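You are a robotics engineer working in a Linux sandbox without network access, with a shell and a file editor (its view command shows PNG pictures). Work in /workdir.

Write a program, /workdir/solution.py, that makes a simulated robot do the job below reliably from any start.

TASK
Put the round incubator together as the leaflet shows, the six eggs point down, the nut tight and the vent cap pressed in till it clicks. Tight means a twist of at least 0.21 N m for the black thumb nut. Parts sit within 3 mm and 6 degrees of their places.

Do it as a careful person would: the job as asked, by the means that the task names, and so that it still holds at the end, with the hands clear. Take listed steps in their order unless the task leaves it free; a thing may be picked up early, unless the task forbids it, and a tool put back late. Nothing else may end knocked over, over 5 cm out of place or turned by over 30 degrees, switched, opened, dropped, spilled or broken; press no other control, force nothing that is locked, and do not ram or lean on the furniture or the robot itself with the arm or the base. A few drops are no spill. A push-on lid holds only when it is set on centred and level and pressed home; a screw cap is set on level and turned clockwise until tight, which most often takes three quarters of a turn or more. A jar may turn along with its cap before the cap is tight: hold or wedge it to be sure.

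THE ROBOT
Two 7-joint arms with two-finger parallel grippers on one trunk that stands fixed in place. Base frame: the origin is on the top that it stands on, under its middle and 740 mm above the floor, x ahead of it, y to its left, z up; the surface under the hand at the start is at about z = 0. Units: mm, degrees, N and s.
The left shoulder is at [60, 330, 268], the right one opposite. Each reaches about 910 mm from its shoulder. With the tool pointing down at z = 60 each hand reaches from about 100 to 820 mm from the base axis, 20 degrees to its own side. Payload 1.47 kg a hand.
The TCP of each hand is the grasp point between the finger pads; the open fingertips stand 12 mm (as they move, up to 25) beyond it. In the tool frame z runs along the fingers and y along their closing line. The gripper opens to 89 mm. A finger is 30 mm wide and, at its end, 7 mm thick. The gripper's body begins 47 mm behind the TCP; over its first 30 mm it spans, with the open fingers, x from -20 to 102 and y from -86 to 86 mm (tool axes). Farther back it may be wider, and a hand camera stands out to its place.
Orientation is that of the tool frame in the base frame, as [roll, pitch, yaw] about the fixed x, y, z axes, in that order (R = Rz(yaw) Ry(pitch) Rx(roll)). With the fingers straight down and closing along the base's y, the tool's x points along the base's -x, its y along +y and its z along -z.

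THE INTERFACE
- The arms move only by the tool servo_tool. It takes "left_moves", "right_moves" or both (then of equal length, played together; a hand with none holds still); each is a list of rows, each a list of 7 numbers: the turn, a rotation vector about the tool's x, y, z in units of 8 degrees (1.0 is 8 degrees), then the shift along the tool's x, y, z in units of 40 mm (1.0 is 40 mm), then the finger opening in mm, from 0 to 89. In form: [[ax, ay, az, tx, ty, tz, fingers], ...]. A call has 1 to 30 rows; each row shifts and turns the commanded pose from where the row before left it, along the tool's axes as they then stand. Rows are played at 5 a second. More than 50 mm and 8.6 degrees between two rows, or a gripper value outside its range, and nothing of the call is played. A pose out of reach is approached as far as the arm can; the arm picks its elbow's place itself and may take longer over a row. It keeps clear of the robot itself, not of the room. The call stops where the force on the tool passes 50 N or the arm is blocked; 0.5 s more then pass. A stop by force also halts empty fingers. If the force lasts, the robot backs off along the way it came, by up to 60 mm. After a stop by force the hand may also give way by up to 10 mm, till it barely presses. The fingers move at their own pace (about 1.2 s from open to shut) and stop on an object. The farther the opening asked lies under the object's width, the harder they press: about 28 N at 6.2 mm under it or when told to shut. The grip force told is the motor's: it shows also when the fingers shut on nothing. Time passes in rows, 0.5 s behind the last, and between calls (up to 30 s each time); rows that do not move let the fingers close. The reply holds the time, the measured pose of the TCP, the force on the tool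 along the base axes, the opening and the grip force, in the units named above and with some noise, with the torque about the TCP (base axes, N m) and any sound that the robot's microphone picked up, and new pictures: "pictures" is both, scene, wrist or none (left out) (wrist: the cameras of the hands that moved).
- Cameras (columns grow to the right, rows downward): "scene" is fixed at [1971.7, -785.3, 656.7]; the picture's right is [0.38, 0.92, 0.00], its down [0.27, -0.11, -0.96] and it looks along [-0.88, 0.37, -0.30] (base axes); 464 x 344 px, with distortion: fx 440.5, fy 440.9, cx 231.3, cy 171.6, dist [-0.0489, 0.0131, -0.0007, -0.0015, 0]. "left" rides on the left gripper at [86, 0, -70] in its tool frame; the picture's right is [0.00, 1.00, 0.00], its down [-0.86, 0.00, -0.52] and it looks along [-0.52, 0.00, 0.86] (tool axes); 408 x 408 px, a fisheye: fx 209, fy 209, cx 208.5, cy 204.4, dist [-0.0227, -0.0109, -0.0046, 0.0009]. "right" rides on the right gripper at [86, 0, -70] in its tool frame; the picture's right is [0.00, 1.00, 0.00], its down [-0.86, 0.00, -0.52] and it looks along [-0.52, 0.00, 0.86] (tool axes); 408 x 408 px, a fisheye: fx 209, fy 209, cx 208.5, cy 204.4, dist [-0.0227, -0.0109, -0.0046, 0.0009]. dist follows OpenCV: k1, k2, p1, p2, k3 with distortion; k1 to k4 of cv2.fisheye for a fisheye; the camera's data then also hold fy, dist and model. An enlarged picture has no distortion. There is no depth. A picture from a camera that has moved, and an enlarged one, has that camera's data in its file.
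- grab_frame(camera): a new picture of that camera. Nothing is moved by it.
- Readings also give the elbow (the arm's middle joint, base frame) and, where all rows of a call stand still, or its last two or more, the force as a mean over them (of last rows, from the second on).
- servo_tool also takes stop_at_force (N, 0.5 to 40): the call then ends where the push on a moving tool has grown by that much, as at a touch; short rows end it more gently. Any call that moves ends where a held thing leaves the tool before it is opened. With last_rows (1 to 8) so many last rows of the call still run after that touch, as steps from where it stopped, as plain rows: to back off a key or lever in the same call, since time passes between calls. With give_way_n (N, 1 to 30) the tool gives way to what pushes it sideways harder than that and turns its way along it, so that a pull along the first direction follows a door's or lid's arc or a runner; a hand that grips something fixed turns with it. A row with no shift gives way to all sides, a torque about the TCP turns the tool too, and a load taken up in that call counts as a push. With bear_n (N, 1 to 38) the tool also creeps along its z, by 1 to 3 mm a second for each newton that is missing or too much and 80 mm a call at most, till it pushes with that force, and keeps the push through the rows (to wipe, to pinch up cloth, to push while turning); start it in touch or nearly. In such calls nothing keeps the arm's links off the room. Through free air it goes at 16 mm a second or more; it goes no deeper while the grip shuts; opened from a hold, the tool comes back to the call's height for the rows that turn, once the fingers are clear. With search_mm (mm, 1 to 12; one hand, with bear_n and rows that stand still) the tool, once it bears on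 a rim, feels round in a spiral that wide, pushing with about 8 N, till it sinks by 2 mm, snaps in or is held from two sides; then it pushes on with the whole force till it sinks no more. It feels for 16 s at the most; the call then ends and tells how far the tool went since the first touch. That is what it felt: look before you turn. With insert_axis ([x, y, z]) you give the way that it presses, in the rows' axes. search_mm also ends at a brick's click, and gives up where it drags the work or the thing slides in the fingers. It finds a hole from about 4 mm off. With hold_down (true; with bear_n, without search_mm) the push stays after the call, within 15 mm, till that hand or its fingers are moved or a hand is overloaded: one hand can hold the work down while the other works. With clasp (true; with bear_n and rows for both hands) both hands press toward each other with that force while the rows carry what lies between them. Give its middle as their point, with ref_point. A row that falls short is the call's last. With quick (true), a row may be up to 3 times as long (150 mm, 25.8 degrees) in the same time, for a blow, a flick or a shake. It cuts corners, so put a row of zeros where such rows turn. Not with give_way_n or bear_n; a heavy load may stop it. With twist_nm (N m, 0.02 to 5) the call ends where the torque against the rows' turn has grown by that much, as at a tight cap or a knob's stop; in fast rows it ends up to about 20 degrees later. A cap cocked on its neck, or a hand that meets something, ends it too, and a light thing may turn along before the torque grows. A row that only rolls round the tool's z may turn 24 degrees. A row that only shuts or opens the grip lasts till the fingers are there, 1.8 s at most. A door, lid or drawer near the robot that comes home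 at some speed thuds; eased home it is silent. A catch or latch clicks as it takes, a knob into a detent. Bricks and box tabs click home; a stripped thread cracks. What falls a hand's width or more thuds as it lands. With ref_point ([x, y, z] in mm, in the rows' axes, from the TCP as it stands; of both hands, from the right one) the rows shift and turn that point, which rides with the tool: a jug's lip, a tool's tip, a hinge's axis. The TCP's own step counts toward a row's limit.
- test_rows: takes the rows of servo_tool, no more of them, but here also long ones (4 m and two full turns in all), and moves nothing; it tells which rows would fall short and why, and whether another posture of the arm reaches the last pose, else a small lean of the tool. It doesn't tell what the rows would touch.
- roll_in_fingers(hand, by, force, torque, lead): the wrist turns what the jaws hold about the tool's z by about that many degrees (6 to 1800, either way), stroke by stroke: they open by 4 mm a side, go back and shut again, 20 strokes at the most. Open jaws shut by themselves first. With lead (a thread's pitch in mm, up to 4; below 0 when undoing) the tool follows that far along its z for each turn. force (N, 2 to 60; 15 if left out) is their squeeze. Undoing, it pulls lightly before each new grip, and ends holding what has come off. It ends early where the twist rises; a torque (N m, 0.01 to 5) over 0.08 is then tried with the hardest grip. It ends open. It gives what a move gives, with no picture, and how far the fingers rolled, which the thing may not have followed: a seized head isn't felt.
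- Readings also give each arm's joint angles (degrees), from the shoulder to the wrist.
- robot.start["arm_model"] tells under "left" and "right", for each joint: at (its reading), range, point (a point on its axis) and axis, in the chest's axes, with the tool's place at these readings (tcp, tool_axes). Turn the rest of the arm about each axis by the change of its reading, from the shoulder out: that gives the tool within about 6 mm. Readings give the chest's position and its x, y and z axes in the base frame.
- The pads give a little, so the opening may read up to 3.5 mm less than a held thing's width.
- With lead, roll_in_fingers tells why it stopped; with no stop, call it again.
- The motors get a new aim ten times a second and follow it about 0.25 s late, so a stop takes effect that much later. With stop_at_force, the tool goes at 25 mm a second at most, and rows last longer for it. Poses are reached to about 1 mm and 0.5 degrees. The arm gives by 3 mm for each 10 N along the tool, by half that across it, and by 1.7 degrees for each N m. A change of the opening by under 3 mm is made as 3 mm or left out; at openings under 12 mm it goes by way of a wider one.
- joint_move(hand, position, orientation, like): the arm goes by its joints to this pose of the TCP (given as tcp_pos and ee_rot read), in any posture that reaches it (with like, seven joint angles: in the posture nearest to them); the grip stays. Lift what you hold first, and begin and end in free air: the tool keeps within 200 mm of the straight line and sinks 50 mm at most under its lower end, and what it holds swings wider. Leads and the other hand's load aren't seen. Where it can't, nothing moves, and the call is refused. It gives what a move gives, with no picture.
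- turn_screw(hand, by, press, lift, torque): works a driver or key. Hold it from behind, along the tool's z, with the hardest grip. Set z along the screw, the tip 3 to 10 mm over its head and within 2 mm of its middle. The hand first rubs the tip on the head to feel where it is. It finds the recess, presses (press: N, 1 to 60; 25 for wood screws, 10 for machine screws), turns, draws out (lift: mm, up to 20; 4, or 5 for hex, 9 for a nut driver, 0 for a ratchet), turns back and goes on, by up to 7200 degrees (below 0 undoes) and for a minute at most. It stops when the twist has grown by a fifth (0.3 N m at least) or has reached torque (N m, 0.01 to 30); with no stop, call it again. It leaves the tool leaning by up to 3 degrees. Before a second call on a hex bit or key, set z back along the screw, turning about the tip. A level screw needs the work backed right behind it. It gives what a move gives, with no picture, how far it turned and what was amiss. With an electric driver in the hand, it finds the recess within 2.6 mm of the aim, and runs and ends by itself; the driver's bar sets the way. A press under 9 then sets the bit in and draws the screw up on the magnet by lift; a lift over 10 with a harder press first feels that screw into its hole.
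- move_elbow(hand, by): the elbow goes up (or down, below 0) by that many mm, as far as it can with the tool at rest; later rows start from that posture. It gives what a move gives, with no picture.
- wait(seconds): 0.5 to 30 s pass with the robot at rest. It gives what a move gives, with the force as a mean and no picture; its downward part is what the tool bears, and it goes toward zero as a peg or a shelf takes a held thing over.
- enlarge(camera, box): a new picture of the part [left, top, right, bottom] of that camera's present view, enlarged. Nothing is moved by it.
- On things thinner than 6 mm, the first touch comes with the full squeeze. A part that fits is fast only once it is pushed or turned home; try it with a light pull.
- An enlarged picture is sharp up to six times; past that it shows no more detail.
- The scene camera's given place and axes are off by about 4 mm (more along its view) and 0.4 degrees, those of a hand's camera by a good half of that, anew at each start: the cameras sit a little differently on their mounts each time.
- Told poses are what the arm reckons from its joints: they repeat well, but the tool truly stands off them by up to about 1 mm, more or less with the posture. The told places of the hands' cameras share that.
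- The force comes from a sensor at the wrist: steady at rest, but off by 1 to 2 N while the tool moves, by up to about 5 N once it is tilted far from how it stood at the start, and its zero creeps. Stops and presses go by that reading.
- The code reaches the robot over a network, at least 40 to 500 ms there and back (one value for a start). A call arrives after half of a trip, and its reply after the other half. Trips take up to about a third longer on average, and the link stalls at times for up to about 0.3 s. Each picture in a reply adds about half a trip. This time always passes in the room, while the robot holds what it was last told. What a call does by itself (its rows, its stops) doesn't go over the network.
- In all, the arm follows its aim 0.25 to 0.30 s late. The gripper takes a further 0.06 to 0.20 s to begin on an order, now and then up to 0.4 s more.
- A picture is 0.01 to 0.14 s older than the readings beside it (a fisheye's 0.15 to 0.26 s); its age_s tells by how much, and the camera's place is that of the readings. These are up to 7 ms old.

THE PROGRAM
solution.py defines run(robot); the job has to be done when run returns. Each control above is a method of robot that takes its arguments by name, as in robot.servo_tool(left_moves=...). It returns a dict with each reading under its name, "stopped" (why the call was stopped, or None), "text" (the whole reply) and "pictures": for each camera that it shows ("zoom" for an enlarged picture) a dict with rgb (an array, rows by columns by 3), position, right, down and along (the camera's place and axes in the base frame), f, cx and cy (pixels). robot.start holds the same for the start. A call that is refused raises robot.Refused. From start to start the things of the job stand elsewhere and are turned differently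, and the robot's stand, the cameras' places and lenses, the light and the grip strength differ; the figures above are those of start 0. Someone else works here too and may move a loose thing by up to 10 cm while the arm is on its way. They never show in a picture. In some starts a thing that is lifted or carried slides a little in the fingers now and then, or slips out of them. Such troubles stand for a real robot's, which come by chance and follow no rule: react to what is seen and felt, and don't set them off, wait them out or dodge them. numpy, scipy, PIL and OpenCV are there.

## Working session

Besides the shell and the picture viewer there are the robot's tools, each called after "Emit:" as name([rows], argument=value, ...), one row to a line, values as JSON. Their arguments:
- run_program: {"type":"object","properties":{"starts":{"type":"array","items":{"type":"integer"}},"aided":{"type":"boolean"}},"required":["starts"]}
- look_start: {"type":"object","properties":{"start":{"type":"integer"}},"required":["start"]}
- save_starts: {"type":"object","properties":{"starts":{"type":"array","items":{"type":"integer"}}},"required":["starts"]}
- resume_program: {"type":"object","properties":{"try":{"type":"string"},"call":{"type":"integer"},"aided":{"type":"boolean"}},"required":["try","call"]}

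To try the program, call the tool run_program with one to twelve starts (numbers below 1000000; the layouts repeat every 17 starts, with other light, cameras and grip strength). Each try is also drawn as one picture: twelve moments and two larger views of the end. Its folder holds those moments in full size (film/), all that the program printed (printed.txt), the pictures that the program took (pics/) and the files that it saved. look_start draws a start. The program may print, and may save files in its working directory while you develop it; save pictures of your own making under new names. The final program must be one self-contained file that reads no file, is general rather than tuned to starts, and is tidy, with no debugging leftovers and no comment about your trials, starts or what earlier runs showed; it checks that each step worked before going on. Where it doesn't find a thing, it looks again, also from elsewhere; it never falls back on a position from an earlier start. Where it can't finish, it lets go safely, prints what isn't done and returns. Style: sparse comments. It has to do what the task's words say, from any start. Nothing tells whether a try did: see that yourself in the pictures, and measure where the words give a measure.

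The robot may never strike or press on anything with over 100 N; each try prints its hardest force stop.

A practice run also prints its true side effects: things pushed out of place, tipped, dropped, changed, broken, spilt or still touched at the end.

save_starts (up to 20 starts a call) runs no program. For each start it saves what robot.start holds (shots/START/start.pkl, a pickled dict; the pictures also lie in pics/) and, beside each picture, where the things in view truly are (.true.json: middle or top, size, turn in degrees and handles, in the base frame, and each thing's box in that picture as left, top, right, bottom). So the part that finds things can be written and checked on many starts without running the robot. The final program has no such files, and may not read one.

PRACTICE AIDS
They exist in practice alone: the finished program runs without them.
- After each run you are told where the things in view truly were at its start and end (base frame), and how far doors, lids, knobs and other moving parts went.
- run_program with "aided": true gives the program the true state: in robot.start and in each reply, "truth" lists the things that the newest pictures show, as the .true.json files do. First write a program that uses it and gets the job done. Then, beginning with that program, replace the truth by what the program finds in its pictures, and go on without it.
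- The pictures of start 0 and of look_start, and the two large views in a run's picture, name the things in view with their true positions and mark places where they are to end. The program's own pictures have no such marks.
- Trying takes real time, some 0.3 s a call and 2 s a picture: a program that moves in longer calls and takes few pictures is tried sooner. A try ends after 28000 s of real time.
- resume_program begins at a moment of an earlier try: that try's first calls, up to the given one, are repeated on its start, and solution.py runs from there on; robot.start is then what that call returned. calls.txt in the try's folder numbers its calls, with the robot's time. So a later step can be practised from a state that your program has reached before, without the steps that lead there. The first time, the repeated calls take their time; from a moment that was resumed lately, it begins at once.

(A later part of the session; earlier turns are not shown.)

Emit:
run_program(starts=[194,195,196,198,199], aided=true)

```text
start 194: the program ran to its end; ended at 890 s after 464 calls; force stops 0; side effects: none; picture: runs/060_start194/film.png
truly, at the start (base frame, mm): round incubator base middle [380.0, 53.0, 46.0], turned -180.0 degrees; water pot middle [760.0, 37.0, 13.0], turned 32.0 degrees; water pot middle [414.0, 212.0, 13.0], turned -80.0 degrees; water pot middle [553.0, 299.0, 13.0], turned -170.0 degrees; egg carousel middle [614.0, 30.0, 17.0], turned 175.0 degrees; hatching egg middle [339.0, 223.0, 27.0], turned -148.0 degrees; hatching egg middle [145.0, 67.0, 31.0], turned -180.0 degrees; hatching egg middle [442.0, -123.0, 27.0], turned 70.0 degrees; hatching egg middle [499.0, 212.0, 27.0], turned -81.0 degrees; hatching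 egg middle [226.0, 244.0, 27.0], turned -68.0 degrees; hatching egg middle [62.0, 184.0, 27.0], turned 136.0 degrees; clear dome middle [166.0, -86.0, 48.0], turned 178.0 degrees; black thumb nut middle [741.0, 206.0, 9.0], turned -134.0 degrees; vent cap middle [846.0, 8.0, 13.0], turned -7.0 degrees; leaflet middle [400.0, -331.0, 133.0], turned 180.0 degrees
truly, at the end (base frame, mm): round incubator base middle [380.0, 53.0, 46.0], turned 180.0 degrees; egg carousel middle [380.0, 45.0, 59.0], turned 180.0 degrees; hatching egg middle [352.0, 96.0, 73.0], turned -163.0 degrees; hatching egg middle [323.0, 45.0, 73.0], turned 180.0 degrees; hatching egg middle [352.0, -5.0, 73.0], turned 85.0 degrees; hatching egg middle [439.0, 45.0, 73.0], turned -97.0 degrees; hatching egg middle [410.0, 96.0, 73.0], turned -54.0 degrees; hatching egg middle [409.0, -4.0, 73.0], turned -180.0 degrees; clear dome middle [381.0, 46.0, 96.0], turned 177.0 degrees; black thumb nut middle [380.0, 45.0, 85.0], turned -158.0 degrees; vent cap middle [381.0, 46.0, 146.0], turned -9.0 degrees; leaflet middle [400.0, -331.0, 133.0], turned 180.0 degrees
twist 0.39
The incubator is put together.

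start 195: the program ran to its end; ended at 847 s after 549 calls; force stops 0; side effects: none; picture: runs/060_start195/film.png
truly, at the start (base frame, mm): round incubator base middle [410.0, 20.0, 46.0], turned 86.0 degrees; water pot middle [12.0, -164.0, 13.0], turned 162.0 degrees; water pot middle [231.0, -306.0, 13.0], turned -97.0 degrees; water pot middle [322.0, -151.0, 13.0], turned 56.0 degrees; egg carousel middle [165.0, -74.0, 17.0], turned -2.0 degrees; hatching egg middle [476.0, -328.0, 27.0], turned 84.0 degrees; hatching egg middle [592.0, -292.0, 27.0], turned -116.0 degrees; hatching egg middle [702.0, -244.0, 27.0], turned -74.0 degrees; hatching egg middle [465.0, -152.0, 27.0], turned 20.0 degrees; hatching egg middle [392.0, -158.0, 27.0], turned -15.0 degrees; hatching egg middle [829.0, -134.0, 27.0], turned -122.0 degrees; clear dome middle [662.0, 84.0, 48.0], turned -4.0 degrees; black thumb nut middle [69.0, 196.0, 9.0], turned -127.0 degrees; vent cap middle [43.0, -236.0, 13.0], turned 63.0 degrees; leaflet middle [452.0, 305.0, 133.0], turned -1.0 degrees; hatching egg holder middle [655.0, -100.0, 13.0], turned 0.0 degrees
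truly, at the end (base frame, mm): round incubator base middle [410.0, 20.0, 46.0], turned 86.0 degrees; egg carousel middle [403.0, 21.0, 59.0], turned -34.0 degrees; hatching egg middle [476.0, -328.0, 27.0], turned 84.0 degrees; hatching egg middle [592.0, -292.0, 27.0], turned -116.0 degrees; hatching egg middle [702.0, -244.0, 27.0], turned -74.0 degrees; hatching egg middle [465.0, -152.0, 27.0], turned 20.0 degrees; hatching egg middle [392.0, -158.0, 27.0], turned -15.0 degrees; hatching egg middle [829.0, -134.0, 27.0], turned -122.0 degrees; clear dome middle [662.0, 84.0, 48.0], turned -4.0 degrees; black thumb nut middle [69.0, 196.0, 9.0], turned -127.0 degrees; vent cap middle [43.0, -236.0, 13.0], turned 63.0 degrees; leaflet middle [451.0, 306.0, 133.0], turned 14.0 degrees
the nut is not where it was expected
the nut is not where it was expected
the nut is not where it was expected
the nut is not where it was expected
the nut is not where it was expected
the nut is not where it was expected
Not done: put the nut on; tighten the nut; put the eggs in; put the dome on; put the cap in; press the cap home

start 196: the program ran to its end; ended at 1044 s after 463 calls; force stops 0; side effects: none; picture: runs/060_start196/film.png
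truly, at the start (base frame, mm): round incubator base middle [420.0, -172.0, 46.0], turned -87.0 degrees; water pot middle [383.0, -4.0, 13.0], turned -175.0 degrees; water pot middle [238.0, -290.0, 13.0], turned 53.0 degrees; water pot middle [22.0, 112.0, 13.0], turned 53.0 degrees; egg carousel middle [200.0, 74.0, 17.0], turned -4.0 degrees; hatching egg middle [386.0, 136.0, 27.0], turned 142.0 degrees; hatching egg middle [525.0, 94.0, 27.0], turned 95.0 degrees; hatching egg middle [509.0, 27.0, 27.0], turned -158.0 degrees; hatching egg middle [584.0, -238.0, 27.0], turned 138.0 degrees; hatching egg middle [829.0, -113.0, 27.0], turned -168.0 degrees; hatching egg middle [707.0, -265.0, 27.0], turned 136.0 degrees; clear dome middle [673.0, 90.0, 48.0], turned 1.0 degrees; black thumb nut middle [59.0, -87.0, 9.0], turned 147.0 degrees; vent cap middle [167.0, -159.0, 13.0], turned -96.0 degrees; leaflet middle [374.0, 310.0, 133.0], turned 1.0 degrees; hatching egg holder middle [655.0, -100.0, 13.0], turned 0.0 degrees
truly, at the end (base frame, mm): round incubator base middle [420.0, -173.0, 46.0], turned -87.0 degrees; water pot middle [377.0, -175.0, 27.0], turned 157.0 degrees; water pot middle [456.0, -215.0, 27.0], turned 9.0 degrees; water pot middle [452.0, -126.0, 27.0], turned -34.0 degrees; egg carousel middle [428.0, -172.0, 59.0], turned -27.0 degrees; hatching egg middle [379.0, -205.0, 73.0], turned -146.0 degrees; hatching egg middle [377.0, -146.0, 73.0], turned 64.0 degrees; hatching egg middle [426.0, -114.0, 73.0], turned -154.0 degrees; hatching egg middle [480.0, -198.0, 73.0], turned 144.0 degrees; hatching egg middle [477.0, -140.0, 73.0], turned -150.0 degrees; hatching egg middle [431.0, -230.0, 73.0], turned -177.0 degrees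; clear dome middle [429.0, -172.0, 96.0], turned -101.0 degrees; black thumb nut middle [428.0, -172.0, 85.0], turned 62.0 degrees; vent cap middle [429.0, -172.0, 146.0], turned -123.0 degrees; leaflet middle [374.0, 310.0, 133.0], turned 1.0 degrees
the right arm cannot go the planned way
twist 0.4
The incubator is put together.

start 198: the program ran to its end; ended at 1078 s after 562 calls; force stops 0; side effects: none; picture: runs/060_start198/film.png
truly, at the start (base frame, mm): round incubator base middle [480.0, 100.0, 46.0], turned -92.0 degrees; water pot middle [631.0, 203.0, 13.0], turned 6.0 degrees; water pot middle [831.0, 216.0, 13.0], turned -22.0 degrees; water pot middle [904.0, 186.0, 13.0], turned -32.0 degrees; egg carousel middle [704.0, 8.0, 17.0], turned -179.0 degrees; hatching egg middle [311.0, 67.0, 31.0], turned -180.0 degrees; hatching egg middle [180.0, 215.0, 27.0], turned -109.0 degrees; hatching egg middle [179.0, 67.0, 31.0], turned -180.0 degrees; hatching egg middle [302.0, 290.0, 27.0], turned -85.0 degrees; hatching egg middle [486.0, -60.0, 27.0], turned -29.0 degrees; hatching egg middle [92.0, 207.0, 27.0], turned -53.0 degrees; clear dome middle [233.0, -80.0, 48.0], turned -180.0 degrees; black thumb nut middle [677.0, 273.0, 9.0], turned -83.0 degrees; vent cap middle [866.0, 22.0, 13.0], turned -37.0 degrees; hatching egg holder middle [245.0, 100.0, 13.0], turned -180.0 degrees
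truly, at the end (base frame, mm): round incubator base middle [480.0, 100.0, 46.0], turned -92.0 degrees; egg carousel middle [488.0, 100.0, 59.0], turned -152.0 degrees; hatching egg middle [439.0, 130.0, 73.0], turned -167.0 degrees; hatching egg middle [490.0, 158.0, 73.0], turned -52.0 degrees; hatching egg middle [437.0, 72.0, 73.0], turned -167.0 degrees; hatching egg middle [539.0, 127.0, 73.0], turned -88.0 degrees; hatching egg middle [486.0, 42.0, 73.0], turned -32.0 degrees; hatching egg middle [536.0, 70.0, 73.0], turned -144.0 degrees; clear dome middle [488.0, 102.0, 96.0], turned 163.0 degrees; black thumb nut middle [488.0, 100.0, 85.0], turned -115.0 degrees; vent cap middle [488.0, 102.0, 146.0], turned -52.0 degrees
the base is not where it was expected
twist 0.4
the right arm cannot go the planned way
the right arm cannot go the planned way
the fingers did not get around the cap
The incubator is put together.

start 199: the program ran to its end; ended at 978 s after 487 calls; force stops 0; side effects: none; picture: runs/060_start199/film.png
truly, at the start (base frame, mm): round incubator base middle [480.0, 53.0, 46.0], turned -180.0 degrees; water pot middle [713.0, 205.0, 13.0], turned -124.0 degrees; water pot middle [844.0, 64.0, 13.0], turned -106.0 degrees; water pot middle [912.0, 165.0, 13.0], turned -39.0 degrees; egg carousel middle [687.0, -21.0, 17.0], turned 91.0 degrees; hatching egg middle [394.0, 226.0, 27.0], turned -177.0 degrees; hatching egg middle [417.0, -132.0, 27.0], turned -41.0 degrees; hatching egg middle [150.0, 68.0, 31.0], turned 174.0 degrees; hatching egg middle [469.0, 219.0, 27.0], turned -76.0 degrees; hatching egg middle [500.0, -136.0, 27.0], turned -101.0 degrees; hatching egg middle [301.0, 267.0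, 21.0], turned 97.0 degrees; clear dome middle [260.0, -90.0, 48.0], turned -180.0 degrees; black thumb nut middle [681.0, 310.0, 9.0], turned -74.0 degrees; vent cap middle [802.0, -194.0, 13.0], turned -138.0 degrees; leaflet middle [472.0, -308.0, 133.0], turned -178.0 degrees; hatching egg holder middle [219.0, 95.0, 13.0], turned 174.0 degrees
truly, at the end (base frame, mm): round incubator base middle [480.0, 54.0, 46.0], turned 180.0 degrees; egg carousel middle [480.0, 46.0, 59.0], turned 120.0 degrees; hatching egg middle [510.0, 96.0, 73.0], turned -178.0 degrees; hatching egg middle [539.0, 46.0, 73.0], turned -43.0 degrees; hatching egg middle [422.0, 45.0, 73.0], turned 175.0 degrees; hatching egg middle [451.0, 96.0, 73.0], turned -91.0 degrees; hatching egg middle [452.0, -4.0, 73.0], turned -101.0 degrees; hatching egg middle [510.0, -5.0, 73.0], turned 22.0 degrees; clear dome middle [481.0, 46.0, 96.0], turned -180.0 degrees; black thumb nut middle [480.0, 46.0, 85.0], turned -119.0 degrees; vent cap middle [481.0, 46.0, 146.0], turned -107.0 degrees; leaflet middle [472.0, -308.0, 133.0], turned -178.0 degrees
twist 0.4
The incubator is put together.
```

```bash
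cd /workdir && grep -n -A200 "PLAN carousel" runs/060_start195/log.txt | cut -c1-330 | grep -v "touch heard" | head -90; grep -n "stock\|refined\|calibrate" runs/060_start195/log.txt | head -5 | cut -c1-500
```

```text
50: 217.8 #140 PLAN carousel right [165.1 -73.    0. ] tilt 0.0 yaw -2.0 lean 0 heading 88 -> [402.9  18.5  42. ] tilt 0.0 yaw -34.3 final
51- 232.2 #145   examine 1 carousel 0.94 [165.3 -74.    0. ] tilt 0.0 yaw -2.0 moved [ 0.22 -0.98  0.  ]
52- 236.4 #148   measure carousel [0.92 0.92] [165.4 -74.8  -0. ] tilt 0.0 yaw -2.0 moved [ 0.08 -0.79 -0.  ]
53- 238.6 #149   take True 29.6 16.6
54- 243.2 #150       truth egg carousel [403.0, 18.0, 131.0] tilt 0 yaw -34.0
55- 243.2 #151   hold [0.89] [ 0.13  0.86  0.01  0.    0.08 -0.03] width 29.6
56- 243.2 #152   measure base [0.72 0.72] [401.9  19.3  -0. ] tilt 0.0 yaw -4.3 moved [-0.97  0.79 -0.  ]
57- 244.5 #153       truth egg carousel [401.0, 21.0, 131.0] tilt 0 yaw -34.0
58- 247.1 #154       truth egg carousel [402.0, 21.0, 91.0] tilt 0 yaw -34.0
60- 251.7 #158       truth egg carousel [402.0, 21.0, 83.0] tilt 0 yaw -34.0
62- 255.9 #159       truth egg carousel [403.0, 21.0, 59.0] tilt 1 yaw -34.0
63- 255.9 #159   lower [0.59 0.13 0.59] [-0.5 -0.8  0.3]
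64- 258.6 #162   measure carousel [0.91 0.91] [402.6  19.3  42. ] tilt 0.1 yaw -33.9 moved [ 0.12 -0.07  0.  ]
65- 258.6 #162 PLAN nut right [ 473.3 -326.1    0. ] tilt 0.0 yaw 0.0 lean 0 heading 0 -> [401.9  19.3  82. ] tilt 0.0 yaw 40.7 final
66- 266.2 #167   examine 1 nut 0.2 [ 464.  -321.6    0. ] tilt 0.0 yaw 0.0 moved [-9.28  4.54  0.  ]
67- 266.2 #167 !! take the nut is not where it was expected
68- 272.8 #171   find_on_table nut False [ 473.3 -326.1    0. ] tilt 0.0 yaw 0.0
69- 285.6 #184   any_way nut 0.6 from [ 457.94 -130.71   39.  ] middle [ 460.69 -141.12   38.66] [ 461.  -145.8   46.3] tilt 148.2 yaw 1.2
70- 285.6 #184   book nut False
71- 285.6 #184   find_on_base nut True [ 461.  -145.8   46.3] tilt 148.2 yaw 1.2
72- 285.6 #184   find_again nut [ 461.  -145.8   46.3] tilt 148.2 yaw 1.2
73- 285.6 #184 !! no plan [('nut', array([ 460.69, -141.12,   38.66]))]
74- 328.6 #223 stock [('base', [402.0, 19.0], 0), ('carousel', [403.0, 19.0], 0), ('pot', [379.0, 66.0], 0), ('pot', [373.0, -24.0], 0), ('pot', [454.0, 15.0], 0), ('dome', [662.0, 84.0], 0), ('holder', [656.0, -98.0], 0), ('cap', [42.0, -236.0], 0), ('nut', [592.0, -292.0], 0), ('egg', [465.0, -151.0], 0), ('egg', [702.0, -243.
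75- 328.6 #223 PLAN nut right [ 591.7 -292.4    0. ] tilt 0.0 yaw 0.0 lean 0 heading 0 -> [401.9  19.3  82. ] tilt 0.0 yaw 40.7 final
76- 343.0 #227   examine 1 nut 0.17 [ 582.7 -291.4   15.3] tilt 89.9 yaw 15.8 moved [-9.05  0.99 15.28]
77- 343.0 #227 !! take the nut is not where it was expected
78- 349.6 #231   find_on_table nut False [ 591.7 -292.4    0. ] tilt 0.0 yaw 0.0
79- 362.4 #244   any_way nut 0.57 from [ 457.94 -130.71   39.  ] middle [ 460.29 -144.01   22.68] [ 454.5 -137.2   21.4] tilt 81.9 yaw 39.4
80- 362.4 #244   book nut False
81- 362.4 #244   find_on_base nut True [ 454.5 -137.2   21.4] tilt 81.9 yaw 39.4
82- 362.4 #244   find_again nut [ 454.5 -137.2   21.4] tilt 81.9 yaw 39.4
83- 362.4 #244 !! no plan [('nut', array([ 460.29, -144.01,   22.68]))]
84- 428.3 #283 stock [('base', [402.0, 19.0], 0), ('carousel', [403.0, 19.0], 0), ('pot', [379.0, 66.0], 0), ('pot', [373.0, -24.0], 0), ('pot', [454.0, 15.0], 0), ('dome', [662.0, 84.0], 0), ('holder', [655.0, -98.0], 0), ('cap', [43.0, -236.0], 0), ('nut', [461.0, -150.0], 0), ('egg', [702.0, -243.0], 0), ('egg', [592.0, -292.
85- 428.3 #283 STAND 122 [452.  306.1  -0.7] tilt 0.3 yaw -1.1 ('left', array([  0.,  53., 265.]), 45, '[452.  306.1   0. ] tilt 0.0 yaw 13.9')
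86- 451.2 #290       truth leaflet [450.0, 306.0, 151.0] tilt 1 yaw 14.0
88- 492.2 #331 stock [('base', [402.0, 19.0], 0), ('carousel', [403.0, 19.0], 0), ('pot', [379.0, 66.0], 0), ('pot', [373.0, -24.0], 0), ('pot', [454.0, 15.0], 0), ('dome', [662.0, 84.0], 0), ('holder', [656.0, -98.0], 0), ('cap', [43.0, -236.0], 0), ('nut', [460.0, -149.0], 0), ('egg', [392.0, -157.0], 0), ('egg', [702.0, -243.
89- 492.2 #331 PLAN nut right [ 460.5 -149.2    0. ] tilt 0.0 yaw 0.0 lean 0 heading 30 -> [401.9  19.3  82. ] tilt 0.0 yaw 10.7 final
90- 506.8 #335   examine 1 nut 0.33 [ 455.7 -153.7   15.3] tilt 89.9 yaw 18.7 moved [-4.8  -4.54 15.28]
91- 506.8 #335 !! take the nut is not where it was expected
92- 513.9 #339   find_on_table nut False [ 460.5 -149.2    0. ] tilt 0.0 yaw 0.0
93- 527.6 #352   any_way nut 0.55 from [ 459.94 -130.71   45.  ] middle [ 464.18 -136.88   42.07] [ 470.2 -132.5   37. ] tilt 55.6 yaw -30.2
94- 527.6 #352   book nut False
95- 527.6 #352   find_on_base nut True [ 470.2 -132.5   37. ] tilt 55.6 yaw -30.2
96- 527.6 #352   find_again nut [ 470.2 -132.5   37. ] tilt 55.6 yaw -30.2
97- 527.6 #352 PLAN nut left [ 470.2 -132.5   37. ] tilt 55.6 yaw -30.2 lean 36 heading 36 -> [401.9  19.3  82. ] tilt 0.0 yaw -19.3 final
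98- 544.5 #358   examine 1 nut 0.39 [ 467.  -129.6   15.4] tilt 90.8 yaw -1.9 moved [ -3.19   2.86 -21.57]
99- 544.5 #358 !! take the nut is not where it was expected
100- 551.4 #362   find_on_table nut False [ 470.2 -132.5   37. ] tilt 55.6 yaw -30.2
101- 566.3 #375   any_way nut 0.45 from [ 457.94 -130.71   45.  ] middle [ 463.16 -135.09   35.39] [ 465.4 -127.5   31.1] tilt 61.4 yaw -12.6
102- 566.3 #375   find_on_base nut False [ 470.2 -132.5   37. ] tilt 55.6 yaw -30.2
103- 604.0 #413 stock [('base', [402.0, 19.0], 0), ('carousel', [403.0, 19.0], 0), ('pot', [379.0, 66.0], 0), ('pot', [373.0, -24.0], 0), ('pot', [454.0, 15.0], 0), ('dome', [662.0, 84.0], 0), ('holder', [655.0, -98.0], 0), ('cap', [43.0, -236.0], 0), ('nut', [474.0, -327.0], 0), ('egg', [465.0, -151.0], 0), ('egg', [392.0, -157
104- 604.0 #413   find_again nut [ 470.2 -132.5   37. ] tilt 55.6 yaw -30.2
105- 604.0 #413 PLAN nut right [ 473.8 -327.1    0. ] tilt 0.0 yaw 0.0 lean 0 heading 0 -> [401.9  19.3  82. ] tilt 0.0 yaw 40.7 final
106- 619.1 #417   examine 1 nut 0.19 [ 473.3 -329.1   15.3] tilt 90.1 yaw 38.7 moved [-0.45 -1.97 15.32]
107- 619.1 #417 !! take the nut is not where it was expected
108- 625.9 #421   find_on_table nut False [ 473.8 -327.1    0. ] tilt 0.0 yaw 0.0
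109- 638.7 #434   any_way nut 0.56 from [ 457.94 -130.71   39.  ] middle [ 462.65 -147.28   24.32] [ 461.4 -145.1   33. ] tilt 163.8 yaw 2.0
110- 638.7 #434   book nut False
111- 638.7 #434   find_on_base nut True [ 461.4 -145.1   33. ] tilt 163.8 yaw 2.0
112- 638.7 #434   find_again nut [ 461.4 -145.1   33. ] tilt 163.8 yaw 2.0
113- 638.7 #434 !! no plan [('nut', array([ 462.65, -147.28,   24.32]))]
114- 706.6 #473 stock [('base', [402.0, 19.0], 0), ('carousel', [403.0, 19.0], 0), ('pot', [379.0, 66.0], 0), ('pot', [373.0, -24.0], 0), ('pot', [454.0, 15.0], 0), ('dome', [662.0, 84.0], 0), ('holder', [656.0, -98.0], 0), ('cap', [43.0, -236.0], 0), ('nut', [592.0, -293.0], 0), ('egg', [465.0, -151.0], 0), ('egg', [702.0, -243
115- 706.6 #473 PLAN nut right [ 592.1 -293.     0. ] tilt 0.0 yaw 0.0 lean 0 heading 0 -> [401.9  19.3  82. ] tilt 0.0 yaw 40.7 final
116- 726.1 #477   examine 1 nut 0.18 [ 587.6 -293.5   15.4] tilt 90.5 yaw 47.1 moved [-4.46 -0.5  15.38]
117- 726.1 #477 !! take the nut is not where it was expected
118- 732.8 #481   find_on_table nut False [ 592.1 -293.     0. ] tilt 0.0 yaw 0.0
119- 747.2 #494   any_way nut 0.73 from [ 457.94 -130.71   33.  ] middle [ 462.74 -144.21   19.39] [ 462.3 -135.5   17. ] tilt 74.7 yaw 2.6
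120- 747.2 #494   book nut False
121- 747.2 #494   find_on_base nut True [ 462.3 -135.5   17. ] tilt 74.7 yaw 2.6
122- 747.2 #494   find_again nut [ 462.3 -135.5   17. ] tilt 74.7 yaw 2.6
123- 747.2 #494 !! no plan [('nut', array([ 462.74, -144.21,   19.39]))]
124- 815.0 #533 stock [('base', [402.0, 19.0], 0), ('carousel', [403.0, 19.0], 0), ('pot', [379.0, 66.0], 0), ('pot', [373.0, -24.0], 0), ('pot', [454.0, 15.0], 0), ('dome', [662.0, 84.0], 0), ('holder', [655.0, -98.0], 0), ('cap', [43.0, -236.0], 0), ('egg', [465.0, -152.0], 0), ('egg', [392.0, -157.0], 0), ('egg', [703.0, -243
125- 837.6 #547   any_way nut 0.53 from [ 457.94 -130.71   45.  ] middle [ 461.4  -139.18   41.16] [ 467.3 -139.4   47.9] tilt 138.9 yaw 1.6
126- 837.6 #547   book nut False
127- 837.6 #547   find_on_base nut True [ 467.3 -139.4   47.9] tilt 138.9 yaw 1.6
128- 847.2 #549 END real 1510
1:  46.0 #41 stock [('base', [403.0, 23.0], 0), ('carousel', [165.0, -71.0], 0), ('dome', [662.0, 85.0], 0), ('holder', [657.0, -95.0], 0), ('pot', [17.0, -159.0], 0), ('pot', [323.0, -144.0], 0), ('pot', [234.0, -299.0], 0), ('cap', [44.0, -233.0], 0), ('nut', [475.0, -324.0], 0), ('egg', [467.0, -149.0], 0), ('egg', [393.0, -155.0], 0), ('egg', [593.0, -290.0], 0), ('egg', [702.0, -240.0], 0), ('egg', [829.0, -131.0], 0)] [452.  306.1   0.5] tilt 0.7 yaw -1.2
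2:  74.0 #54 calibrate right [0.73 0.73 0.73] [-2.91  0.28 -0.44 -0.05 -0.11  0.03] [402.1  19.3   0. ] tilt 0.0 yaw -4.2
3:  93.4 #69 calibrate left [0.71 0.71 0.71] [-0.33 -0.6  -2.46 -0.01  0.28 -0.14] [401.9  21.2   0. ] tilt 0.0 yaw -4.1
4:  93.4 #69 refined [('base', [402.0, 21.0], 0), ('carousel', [165.0, -73.0], 0), ('dome', [662.0, 84.0], 0), ('holder', [657.0, -95.0], 0), ('pot', [16.0, -162.0], 0), ('pot', [323.0, -146.0], 0), ('pot', [233.0, -302.0], 0), ('cap', [43.0, -236.0], 0), ('nut', [473.0, -326.0], 0), ('egg', [465.0, -151.0], 0), ('egg', [392.0, -157.0], 0), ('egg', [593.0, -292.0], 0), ('egg', [703.0, -243.0], 0), ('egg', [829.0, -133.0], 0)] [452.1 306.2  -0.8] tilt 0.3 yaw -1.1
74: 328.6 #223 stock [('base', [402.0, 19.0], 0), ('carousel', [403.0, 19.0], 0), ('pot', [379.0, 66.0], 0), ('pot', [373.0, -24.0], 0), ('pot', [454.0, 15.0], 0), ('dome', [662.0, 84.0], 0), ('holder', [656.0, -98.0], 0), ('cap', [42.0, -236.0], 0), ('nut', [592.0, -292.0], 0), ('egg', [465.0, -151.0], 0), ('egg', [702.0, -243.0], 0), ('egg', [392.0, -157.0], 0), ('egg', [829.0, -133.0], 0), ('egg', [476.0, -328.0], 0)] [451.9 306.3  -1. ] tilt 0.4 yaw -1.0
```

```bash
cd /workdir && cat src/40_pictures.py src/45_fitting.py
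```

```text
# ---------------------------------------------------------------- pictures

WOOD = np.array([0.30, -0.31])      # the table's log(red / green) and log(blue / green) in neutral light


@dataclass
class Eye:
    """What has been learnt about one camera."""
    mount: np.ndarray = field(default_factory=lambda: np.zeros(6))
    casts: list = field(default_factory=list)


def ramp(value, none, full):
    return np.clip((value - none) / (full - none), 0, 1)


class Lens:
    """Where a camera stands and how it projects."""

    def __init__(self, data, eye, tool):
        self.data, self.eye, self.tool = data, eye, tool
        self.told = pose(np.array([data["right"], data["down"], data["along"]]).T, data["position"])

    def frame(self, mount=None):
        mount = self.eye.mount if mount is None else mount
        return nudged(self.told, (np.reshape(mount, (2, 3)) @ self.tool[:3, :3].T).ravel())

    def project(self, points, mount=None):
        data = self.data
        x, y, z = np.moveaxis(apply(inverse(self.frame(mount)), points), -1, 0)
        off_axis = np.maximum(np.hypot(x, y), 1e-6)
        angle = np.arctan2(off_axis, z)
        if data.get("model") == "fisheye":
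            angle = np.minimum(angle, 1.4)
            radius = angle * np.polyval([*data["dist"][::-1], 1], angle ** 2)
        else:
            radius = np.tan(np.minimum(angle, 1.2))
            if data.get("dist") is not None:
                radius = radius * np.polyval([*data["dist"][1::-1], 1], np.minimum(radius, 1) ** 2)
        scale = radius / off_axis
        return np.stack([data["cx"] + data["f"] * x * scale, data["cy"] + data.get("fy", data["f"]) * y * scale], -1)

    def scale(self, points):
        """Pixels to the millimetre."""
        return self.data["f"] / norm(points - self.told[:3, 3])


class Picture(Lens):
    def __init__(self, data, eye, tool):
        super().__init__(data, eye, tool)
        rgb = data["rgb"].astype(np.float32)
        self.wide = data.get("dist") is not None
        self.image = cv2.GaussianBlur(rgb, (0, 0), 0.8)
        red, green, blue = cv2.split(np.log(cv2.GaussianBlur(rgb, (0, 0), 1.0 if self.wide else 1.8) + 4))
        self.chroma, self.light = np.dstack([red - green, blue - green]), green
        self.clear = np.ones(green.shape, np.uint8)
        if data.get("model") == "fisheye":
            rows, columns = np.indices(green.shape)
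            self.clear[np.hypot(columns - data["cx"], rows - data["cy"]) > 218] = 0
        self.shares, self.slopes = {}, {}
        self.blockers = ()          # solids that may stand between the camera and what is looked for

    def hide(self, points, margin=0):
        """Marks the picture of a convex body as not to be used."""
        ahead = points[apply(inverse(self.told), points)[:, 2] > 5]
        if len(ahead) > 2:
            hull = cv2.convexHull(np.round(self.project(ahead)).astype(np.int32))
            cv2.fillConvexPoly(self.clear, hull, 0)
            cv2.polylines(self.clear, [hull], True, 0, 1 + 2 * int(margin * self.scale(ahead).mean()))

    def hide_balls(self, balls):
        for ball in balls[norm(balls[:, :3] - self.told[:3, 3]) > balls[:, 3] + 5]:
            self.hide(ball[:3] + ball[3] * SPHERE)

    def hide_gripper(self, tool, opening):
        tip, half = fingertip(opening), opening / 2
        for side in (-1, 1):
            for x, y, z in ((15, 7.5, (0, 22, 45)), (8, 13.5, (11, 25, 45))):
                self.hide(apply(tool, list(product((-x, x), (side * half, side * (half + y)), tip - np.array(z)))), 1.2)
        self.hide_balls(placed(gripper_balls(opening), tool)[gripper_balls(opening)[:, 3] > 6])
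        self.hide(apply(tool, list(product((0, 22), np.linspace(-42, 42, 7), (-47, -58, -70)))), 1)

    def hide_solids(self, solids):
        for x, y, _, radius, bottom, top, _ in solids:
            self.hide(np.vstack([polar(radius, np.arange(0, 360, 30), z) + (x, y, 0) for z in (bottom, top)]))

    def without(self, stand):
        """The same picture with the leaflet's stand hidden."""
        other = copy(self)
        other.clear = self.clear.copy()
        across = np.linspace(-STAND_HALF_WIDTH, STAND_HALF_WIDTH, 7)
        for end, sides in product(STAND[1:], zip(across, across[1:])) if stand else ():
            other.hide(apply(stand.pose, [(x, *yz) for x in sides for yz in np.linspace(STAND[0], end, 5)]), 3)
        return other

    def sample(self, image, pixels):
        rows = pixels.astype(np.float32).reshape((-1,) + pixels.shape[-2:])
        values = cv2.remap(image.astype(np.float32, copy=False), rows, None, cv2.INTER_LINEAR)
        return values.reshape(pixels.shape[:-1] + image.shape[2:])

    def edge_strength(self, pixels, normals, colour=None, spread=1):
        """How sharply the picture, or its share of a colour, changes along the normals; 0 where it is hidden."""
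        if (colour, spread) not in self.slopes:
            image = self.image if colour is None else 100 * cv2.GaussianBlur(self.share(colour), (0, 0), 1.2)[..., None]
            down, right = np.gradient(image, axis=(0, 1))
            slopes = np.dstack([(right * right).sum(2), 2 * (right * down).sum(2), (down * down).sum(2)])
            self.slopes[colour, spread] = cv2.blur(slopes, (spread, spread))
        slopes = self.sample(self.slopes[colour, spread] * self.clear[..., None], pixels)
        x, y = normals[..., 0], normals[..., 1]
        return np.sqrt(np.abs(slopes[..., 0] * x * x + slopes[..., 1] * x * y + slopes[..., 2] * y * y))

    def learn_cast(self):
        """Notes how the table's colour comes out in this camera."""
        pixels = self.project(plane((100, -300), (800, 300), 10, 0))
        chroma = self.sample(self.chroma, pixels)[self.sample(self.clear, pixels) > 0]
        wood = chroma[norm(chroma - WOOD) < 0.2]
        if len(wood) > 400:
            self.eye.casts.append(np.median(wood, 0) - WOOD)

    def share(self, colour):
        """How well each pixel fits a colour, from 0 to 1."""
        if colour not in self.shares:
            u, v = np.moveaxis(self.chroma - (np.median(self.eye.casts, 0) if self.eye.casts else 0), -1, 0)
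            wood = ramp(u, 0.11, 0.17) * ramp(v, -0.08, -0.15) * ramp(v, -0.6, -0.5) * ramp(u + v, 0.24, 0.16)
            lit = self.light[(wood > 0.5) & (self.clear > 0)]
            light = self.light - (np.median(lit) if len(lit) > 500 else 4.5)
            neutral = ramp(np.abs(u), 0.18, 0.1) * ramp(np.abs(v + 0.04), 0.26, 0.18)
            self.shares = {name: share.astype(np.float32) for name, share in {
                "wood": wood,
                "table": wood * ramp(u, 0.19, 0.24),
                "ground": np.maximum(wood, ramp(u, -0.04, -0.1) * ramp(v, -0.25, -0.35) * ramp(v - u, 0, -0.1)),
                "blue": ramp(v - 0.3 * u, 0.1, 0.22) * ramp(u, 0, -0.1) * ramp(v, 0.04, 0.12),
                "teal": ramp(u, -0.16, -0.32) * ramp(v, 0.12, 0.04) * ramp(v - u, 0, 0.12),
                "orange": ramp(v, -0.46, -0.62) * ramp(u, 0.2, 0.3),
                "red": ramp(u + v, 0.16, 0.32) * ramp(u, 0.2, 0.3),
                "egg": ramp(u, -0.04, -0.11) * ramp(u, -0.36, -0.28) * ramp(np.abs(v + 0.02), 0.2, 0.13)
                * ramp(light, -0.35, -0.1),
                "black": ramp(u - v, 0.4, 0.2) * ramp(np.abs(u), 0.25, 0.15) * ramp(v, 0.25, 0.15)
                * ramp(light, 0.25, 0),
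                "pale": neutral * ramp(light, -0.5, -0.2),
            }.items()}
        return self.shares[colour]


SPHERE = np.vstack([polar(np.cos(e), np.arange(0, 360, 45), np.sin(e)) for e in np.linspace(-1.2, 1.2, 5)])


def plane(low, high, step, z):
    x, y = np.meshgrid(np.arange(low[0], high[0], step), np.arange(low[1], high[1], step), indexing="ij")
    return np.dstack([x, y, np.full(x.shape, z)]).astype(float)


def disc(radius):
    size = np.arange(-np.ceil(radius), np.ceil(radius) + 1)
    return ramp(np.hypot(*np.meshgrid(size, size)), radius + 0.5, radius - 0.5).astype(np.float32)


def band(inner, outer):
    kernel = disc(outer)
    if inner > 0:
        kernel -= np.pad(disc(inner), (len(kernel) - len(disc(inner))) // 2)
    return kernel / kernel.sum()



# ---------------------------------------------------------------- fitting shapes to edges

SLACK = 0.6         # how far the views from different postures of an arm disagree


def polygon(radius, z):
    """The corners of a round part's section."""
    return polar(radius, np.linspace(0, 360, 32 if radius > 50 else 24, endpoint=False), z)


def rim_marks(radius, z, x, y):
    corners = polygon(radius, z) + (x, y, 0)
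    sides, count = np.roll(corners, -1, 0) - corners, 1 + int(radius / 20)
    return np.vstack([np.c_[corners + sides * (i + 0.5) / count, sides] for i in range(count)])


def silhouette(kind, camera, count):
    """Points around a body as it is seen from the camera's place, with their tangents."""
    body = np.vstack([polygon(*section) for section in kind.outline])
    along, *across = np.linalg.svd([kind.middle - camera])[2]
    flat = (body - camera) @ np.transpose(across) / ((body - camera) @ along)[:, None]
    corners = cv2.convexHull((1000 * flat).astype(np.float32), returnPoints=False).ravel()
    corners = np.r_[corners, corners[0]]
    way = np.r_[0, np.cumsum(norm(np.diff(flat[corners], axis=0)))]
    points, ahead, behind = (
        np.transpose([np.interp((np.arange(count) + lead) / count * way[-1] % way[-1], way, axis)
                      for axis in body[corners].T]) for lead in (0, 0.3, -0.3))
    rays = (points - camera) / norm(points - camera)[:, None]
    return np.c_[points, ahead - behind - rays * ((ahead - behind) * rays).sum(1, keepdims=True)]


def stand_marks(camera):
    """The edges of the leaflet's stand that its board does not hide from the camera's place."""
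    marks, (front, top, _) = stand_points(15)[1], STAND
    board = inverse(shift(0, *front) @ turn(x=bearing(top - front)))
    points, camera = apply(board, marks[:, :3]), apply(board, camera)
    if camera[2] < 0:
        return marks[norm(points[:, 1:]) > 1]
    x, y, _ = (points + (camera - points) * points[:, 2:] / (points[:, 2:] - camera[2])).T
    return marks[(points[:, 2] > -1) | (np.abs(x) > STAND_HALF_WIDTH) | (y > norm(top - front))]


def marks_of(thing, picture):
    """The edges that a thing should show in a picture: rows of a point and its tangent, in the thing's frame."""
    camera = apply(inverse(thing.pose), picture.told[:3, 3])
    if thing.name == "stand":
        return stand_marks(camera)
    kind = thing.kind
    marks = [silhouette(kind, camera, 64 if kind.radius < 50 else 120)] if kind.outline else []
    marks = np.vstack(marks + [rim_marks(*rim) for rim in kind.rims if camera[2] > rim[1]] + [np.empty((0, 6))])
    rays = (camera - marks[:, :3]) / norm(camera - marks[:, :3])[:, None]
    along = marks[:, None, :3] + rays[:, None] * np.cumsum(np.linspace(2.5, 7, 22))[:, None]
    seen = np.ones(len(marks), bool)
    if thing.name == "cap":
        seen &= solid_distances(np.array(kind.solids), marks[:, :3]).min(1) < 0.7
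    if kind.turns:
        seen &= solid_distances(np.array(kind.solids), along).min((1, 2)) > -1
    if len(picture.blockers):
        seen &= solid_distances(picture.blockers, apply(thing.pose, along)).min((1, 2)) > 0.5
    return marks[seen] if seen.any() else marks[:1]


def drawn(marks, poses, lens):
    """Where marks fall in a picture, and their normals there."""
    pixels = lens.project(apply(poses, marks[:, :3]))
    tangents = lens.project(apply(poses, marks[:, :3] + 0.01 * marks[:, 3:])) - pixels
    return pixels, tangents[..., ::-1] * (1, -1) / np.maximum(norm(tangents), 1e-9)[..., None]


def around(start, reach, step, turns=(0,), axes=np.eye(4)):
    """Poses shifted about in the plane of the first two axes, and turned about the third."""
    span = step * np.arange(-(reach // step), reach // step + 1)
    shifts = np.array(list(product(span, span))) @ axes[:3, :2].T
    poses = np.repeat([nudged(start, np.r_[0, 0, 0, angle * axes[:3, 2]]) for angle in turns], len(shifts), 0)
    poses[:, :3, 3] += np.tile(shifts, (len(turns), 1))
    return poses


def search(thing, pictures, reach, step, turns=(0,), axes=np.eye(4), colour=None):
    """Gives a thing the pose around its present one that lies best on the pictures' edges."""
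    poses, score = around(thing.pose, reach, step, turns, axes), 0
    for picture in pictures:
        spread = 1 + 2 * int(step * picture.scale(thing.middle) / 2)
        strength = picture.edge_strength(*drawn(marks_of(thing, picture), poses, picture), colour, spread)
        score = score + (strength / (strength + 10)).mean(1)
    thing.pose = poses[np.argmax(score)]


def nearest_edges(picture, pixels, normals, reach, colour):
    """How far along each normal the edge lies, and whether there is one."""
    offsets = np.arange(-np.ceil(reach) - 1, np.ceil(reach) + 1.1, 0.5)
    along = pixels[:, None] + normals[:, None] * offsets[:, None]
    profile = cv2.GaussianBlur(picture.edge_strength(along, normals[:, None], colour), (5, 1), 1.2)
    before, here, after = profile[:, :-2], profile[:, 1:-1], profile[:, 2:]
    peaks = here * (here >= before) * (here > after) * np.exp(-(offsets[1:-1] / reach) ** 2)
    best = np.arange(len(pixels)), np.argmax(peaks, 1)
    fine = 0.25 * (before - after)[best] / np.minimum((before - 2 * here + after)[best], -1e-6)
    clear = picture.sample(picture.clear, along).min(1) > 0.5
    return offsets[1:-1][best[1]] + fine, clear & (peaks[best] > 0) & (here[best] > 3), clear


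def freedoms(x=0.0, y=0.0, z=0.0, roll=0.0, pitch=0.0, yaw=0.0, axes=np.eye(4), pivot=(0, 0, 0)):
    """The ways in which a pose may change, each as large as is usual; the pivot is given from its origin."""
    sizes = np.diag([x, y, z, roll, pitch, yaw])
    changes = sizes[sizes.any(1)] @ np.kron(np.eye(2), axes[:3, :3].T)
    changes[:, :3] += np.cross(pivot, np.radians(changes[:, 3:]))
    return changes


def tumbling(thing, shifted, tilted):
    """The freedoms of a thing that may lie any way."""
    return freedoms(shifted, shifted, shifted, tilted, tilted, 3 * bool(thing.kind.turns), thing.pose,
                    thing.middle - thing.pose[:3, 3])


def fit(thing, pictures, freedom, reaches=(2.5, 1.5, 1.0, 0.7), colour=None, calibrate=False):
    """Moves a thing, and with calibrate the camera on its mount, onto the edges; gives the share that it meets."""
    mounting = freedoms(2.5, 2.5, 2.5, 0.3, 0.3, 0.3)
    start, count = thing.pose, len(freedom)
    # Close views from different postures of the arm may each be off by a little.
    loose = [picture for picture in pictures if not picture.wide and len(pictures) > 1 and not calibrate]
    values = np.zeros(count + 6 * calibrate + 2 * len(loose))
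    if calibrate:
        values[count:] = pictures[0].eye.mount / np.diag(mounting)

    def slack(picture, values):
        if picture not in loose:
            return 0
        return SLACK * picture.scale(start[:3, 3]) * values[count:].reshape(-1, 2)[loose.index(picture)]

    def misses(values):
        moved = nudged(start, values[:count] @ freedom)
        mount = values[count:] @ mounting if calibrate else None
        return np.concatenate([((picture.project(apply(moved, points), mount) + slack(picture, values) - edges) * normals).sum(1)
                               for picture, points, edges, normals in matches])

    for reach in reaches:
        matches, widths, expected = [], [], 0
        for picture in pictures:
            marks = marks_of(thing, picture)
            pixels, normals = drawn(marks, thing.pose, picture)
            pixels += slack(picture, values)
            width = max(1.5, reach * picture.scale(thing.pose[:3, 3]))
            offsets, found, clear = nearest_edges(picture, pixels, normals, width, colour)
            if found.any():
                matches.append((picture, marks[found, :3], (pixels + normals * offsets[:, None])[found], normals[found]))
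                widths += [width] * found.sum()
            expected += clear.sum()
        if len(widths) < 12:
            return 0.0
        widths, miss = np.array(widths), misses(values)
        slopes = np.transpose([(misses(values + 0.01 * unit) - miss) / 0.01 for unit in np.eye(len(values))])
        change = np.zeros(len(values))
        for _ in range(8):
            weights = 0.3 / (0.15 + (0.3 * widths) ** 2 * (0.3 + ((miss + slopes @ change) / (0.3 * widths)) ** 2))
            change = -np.linalg.solve(slopes.T * weights @ slopes + np.eye(len(values)), slopes.T * weights @ miss + values)
        values = values + change
        thing.pose = nudged(start, values[:count] @ freedom)
        if calibrate:
            pictures[0].eye.mount = values[count:] @ mounting
    return float(np.exp(-(misses(values) / (0.6 * widths)) ** 2).sum() / max(expected, 30))
```

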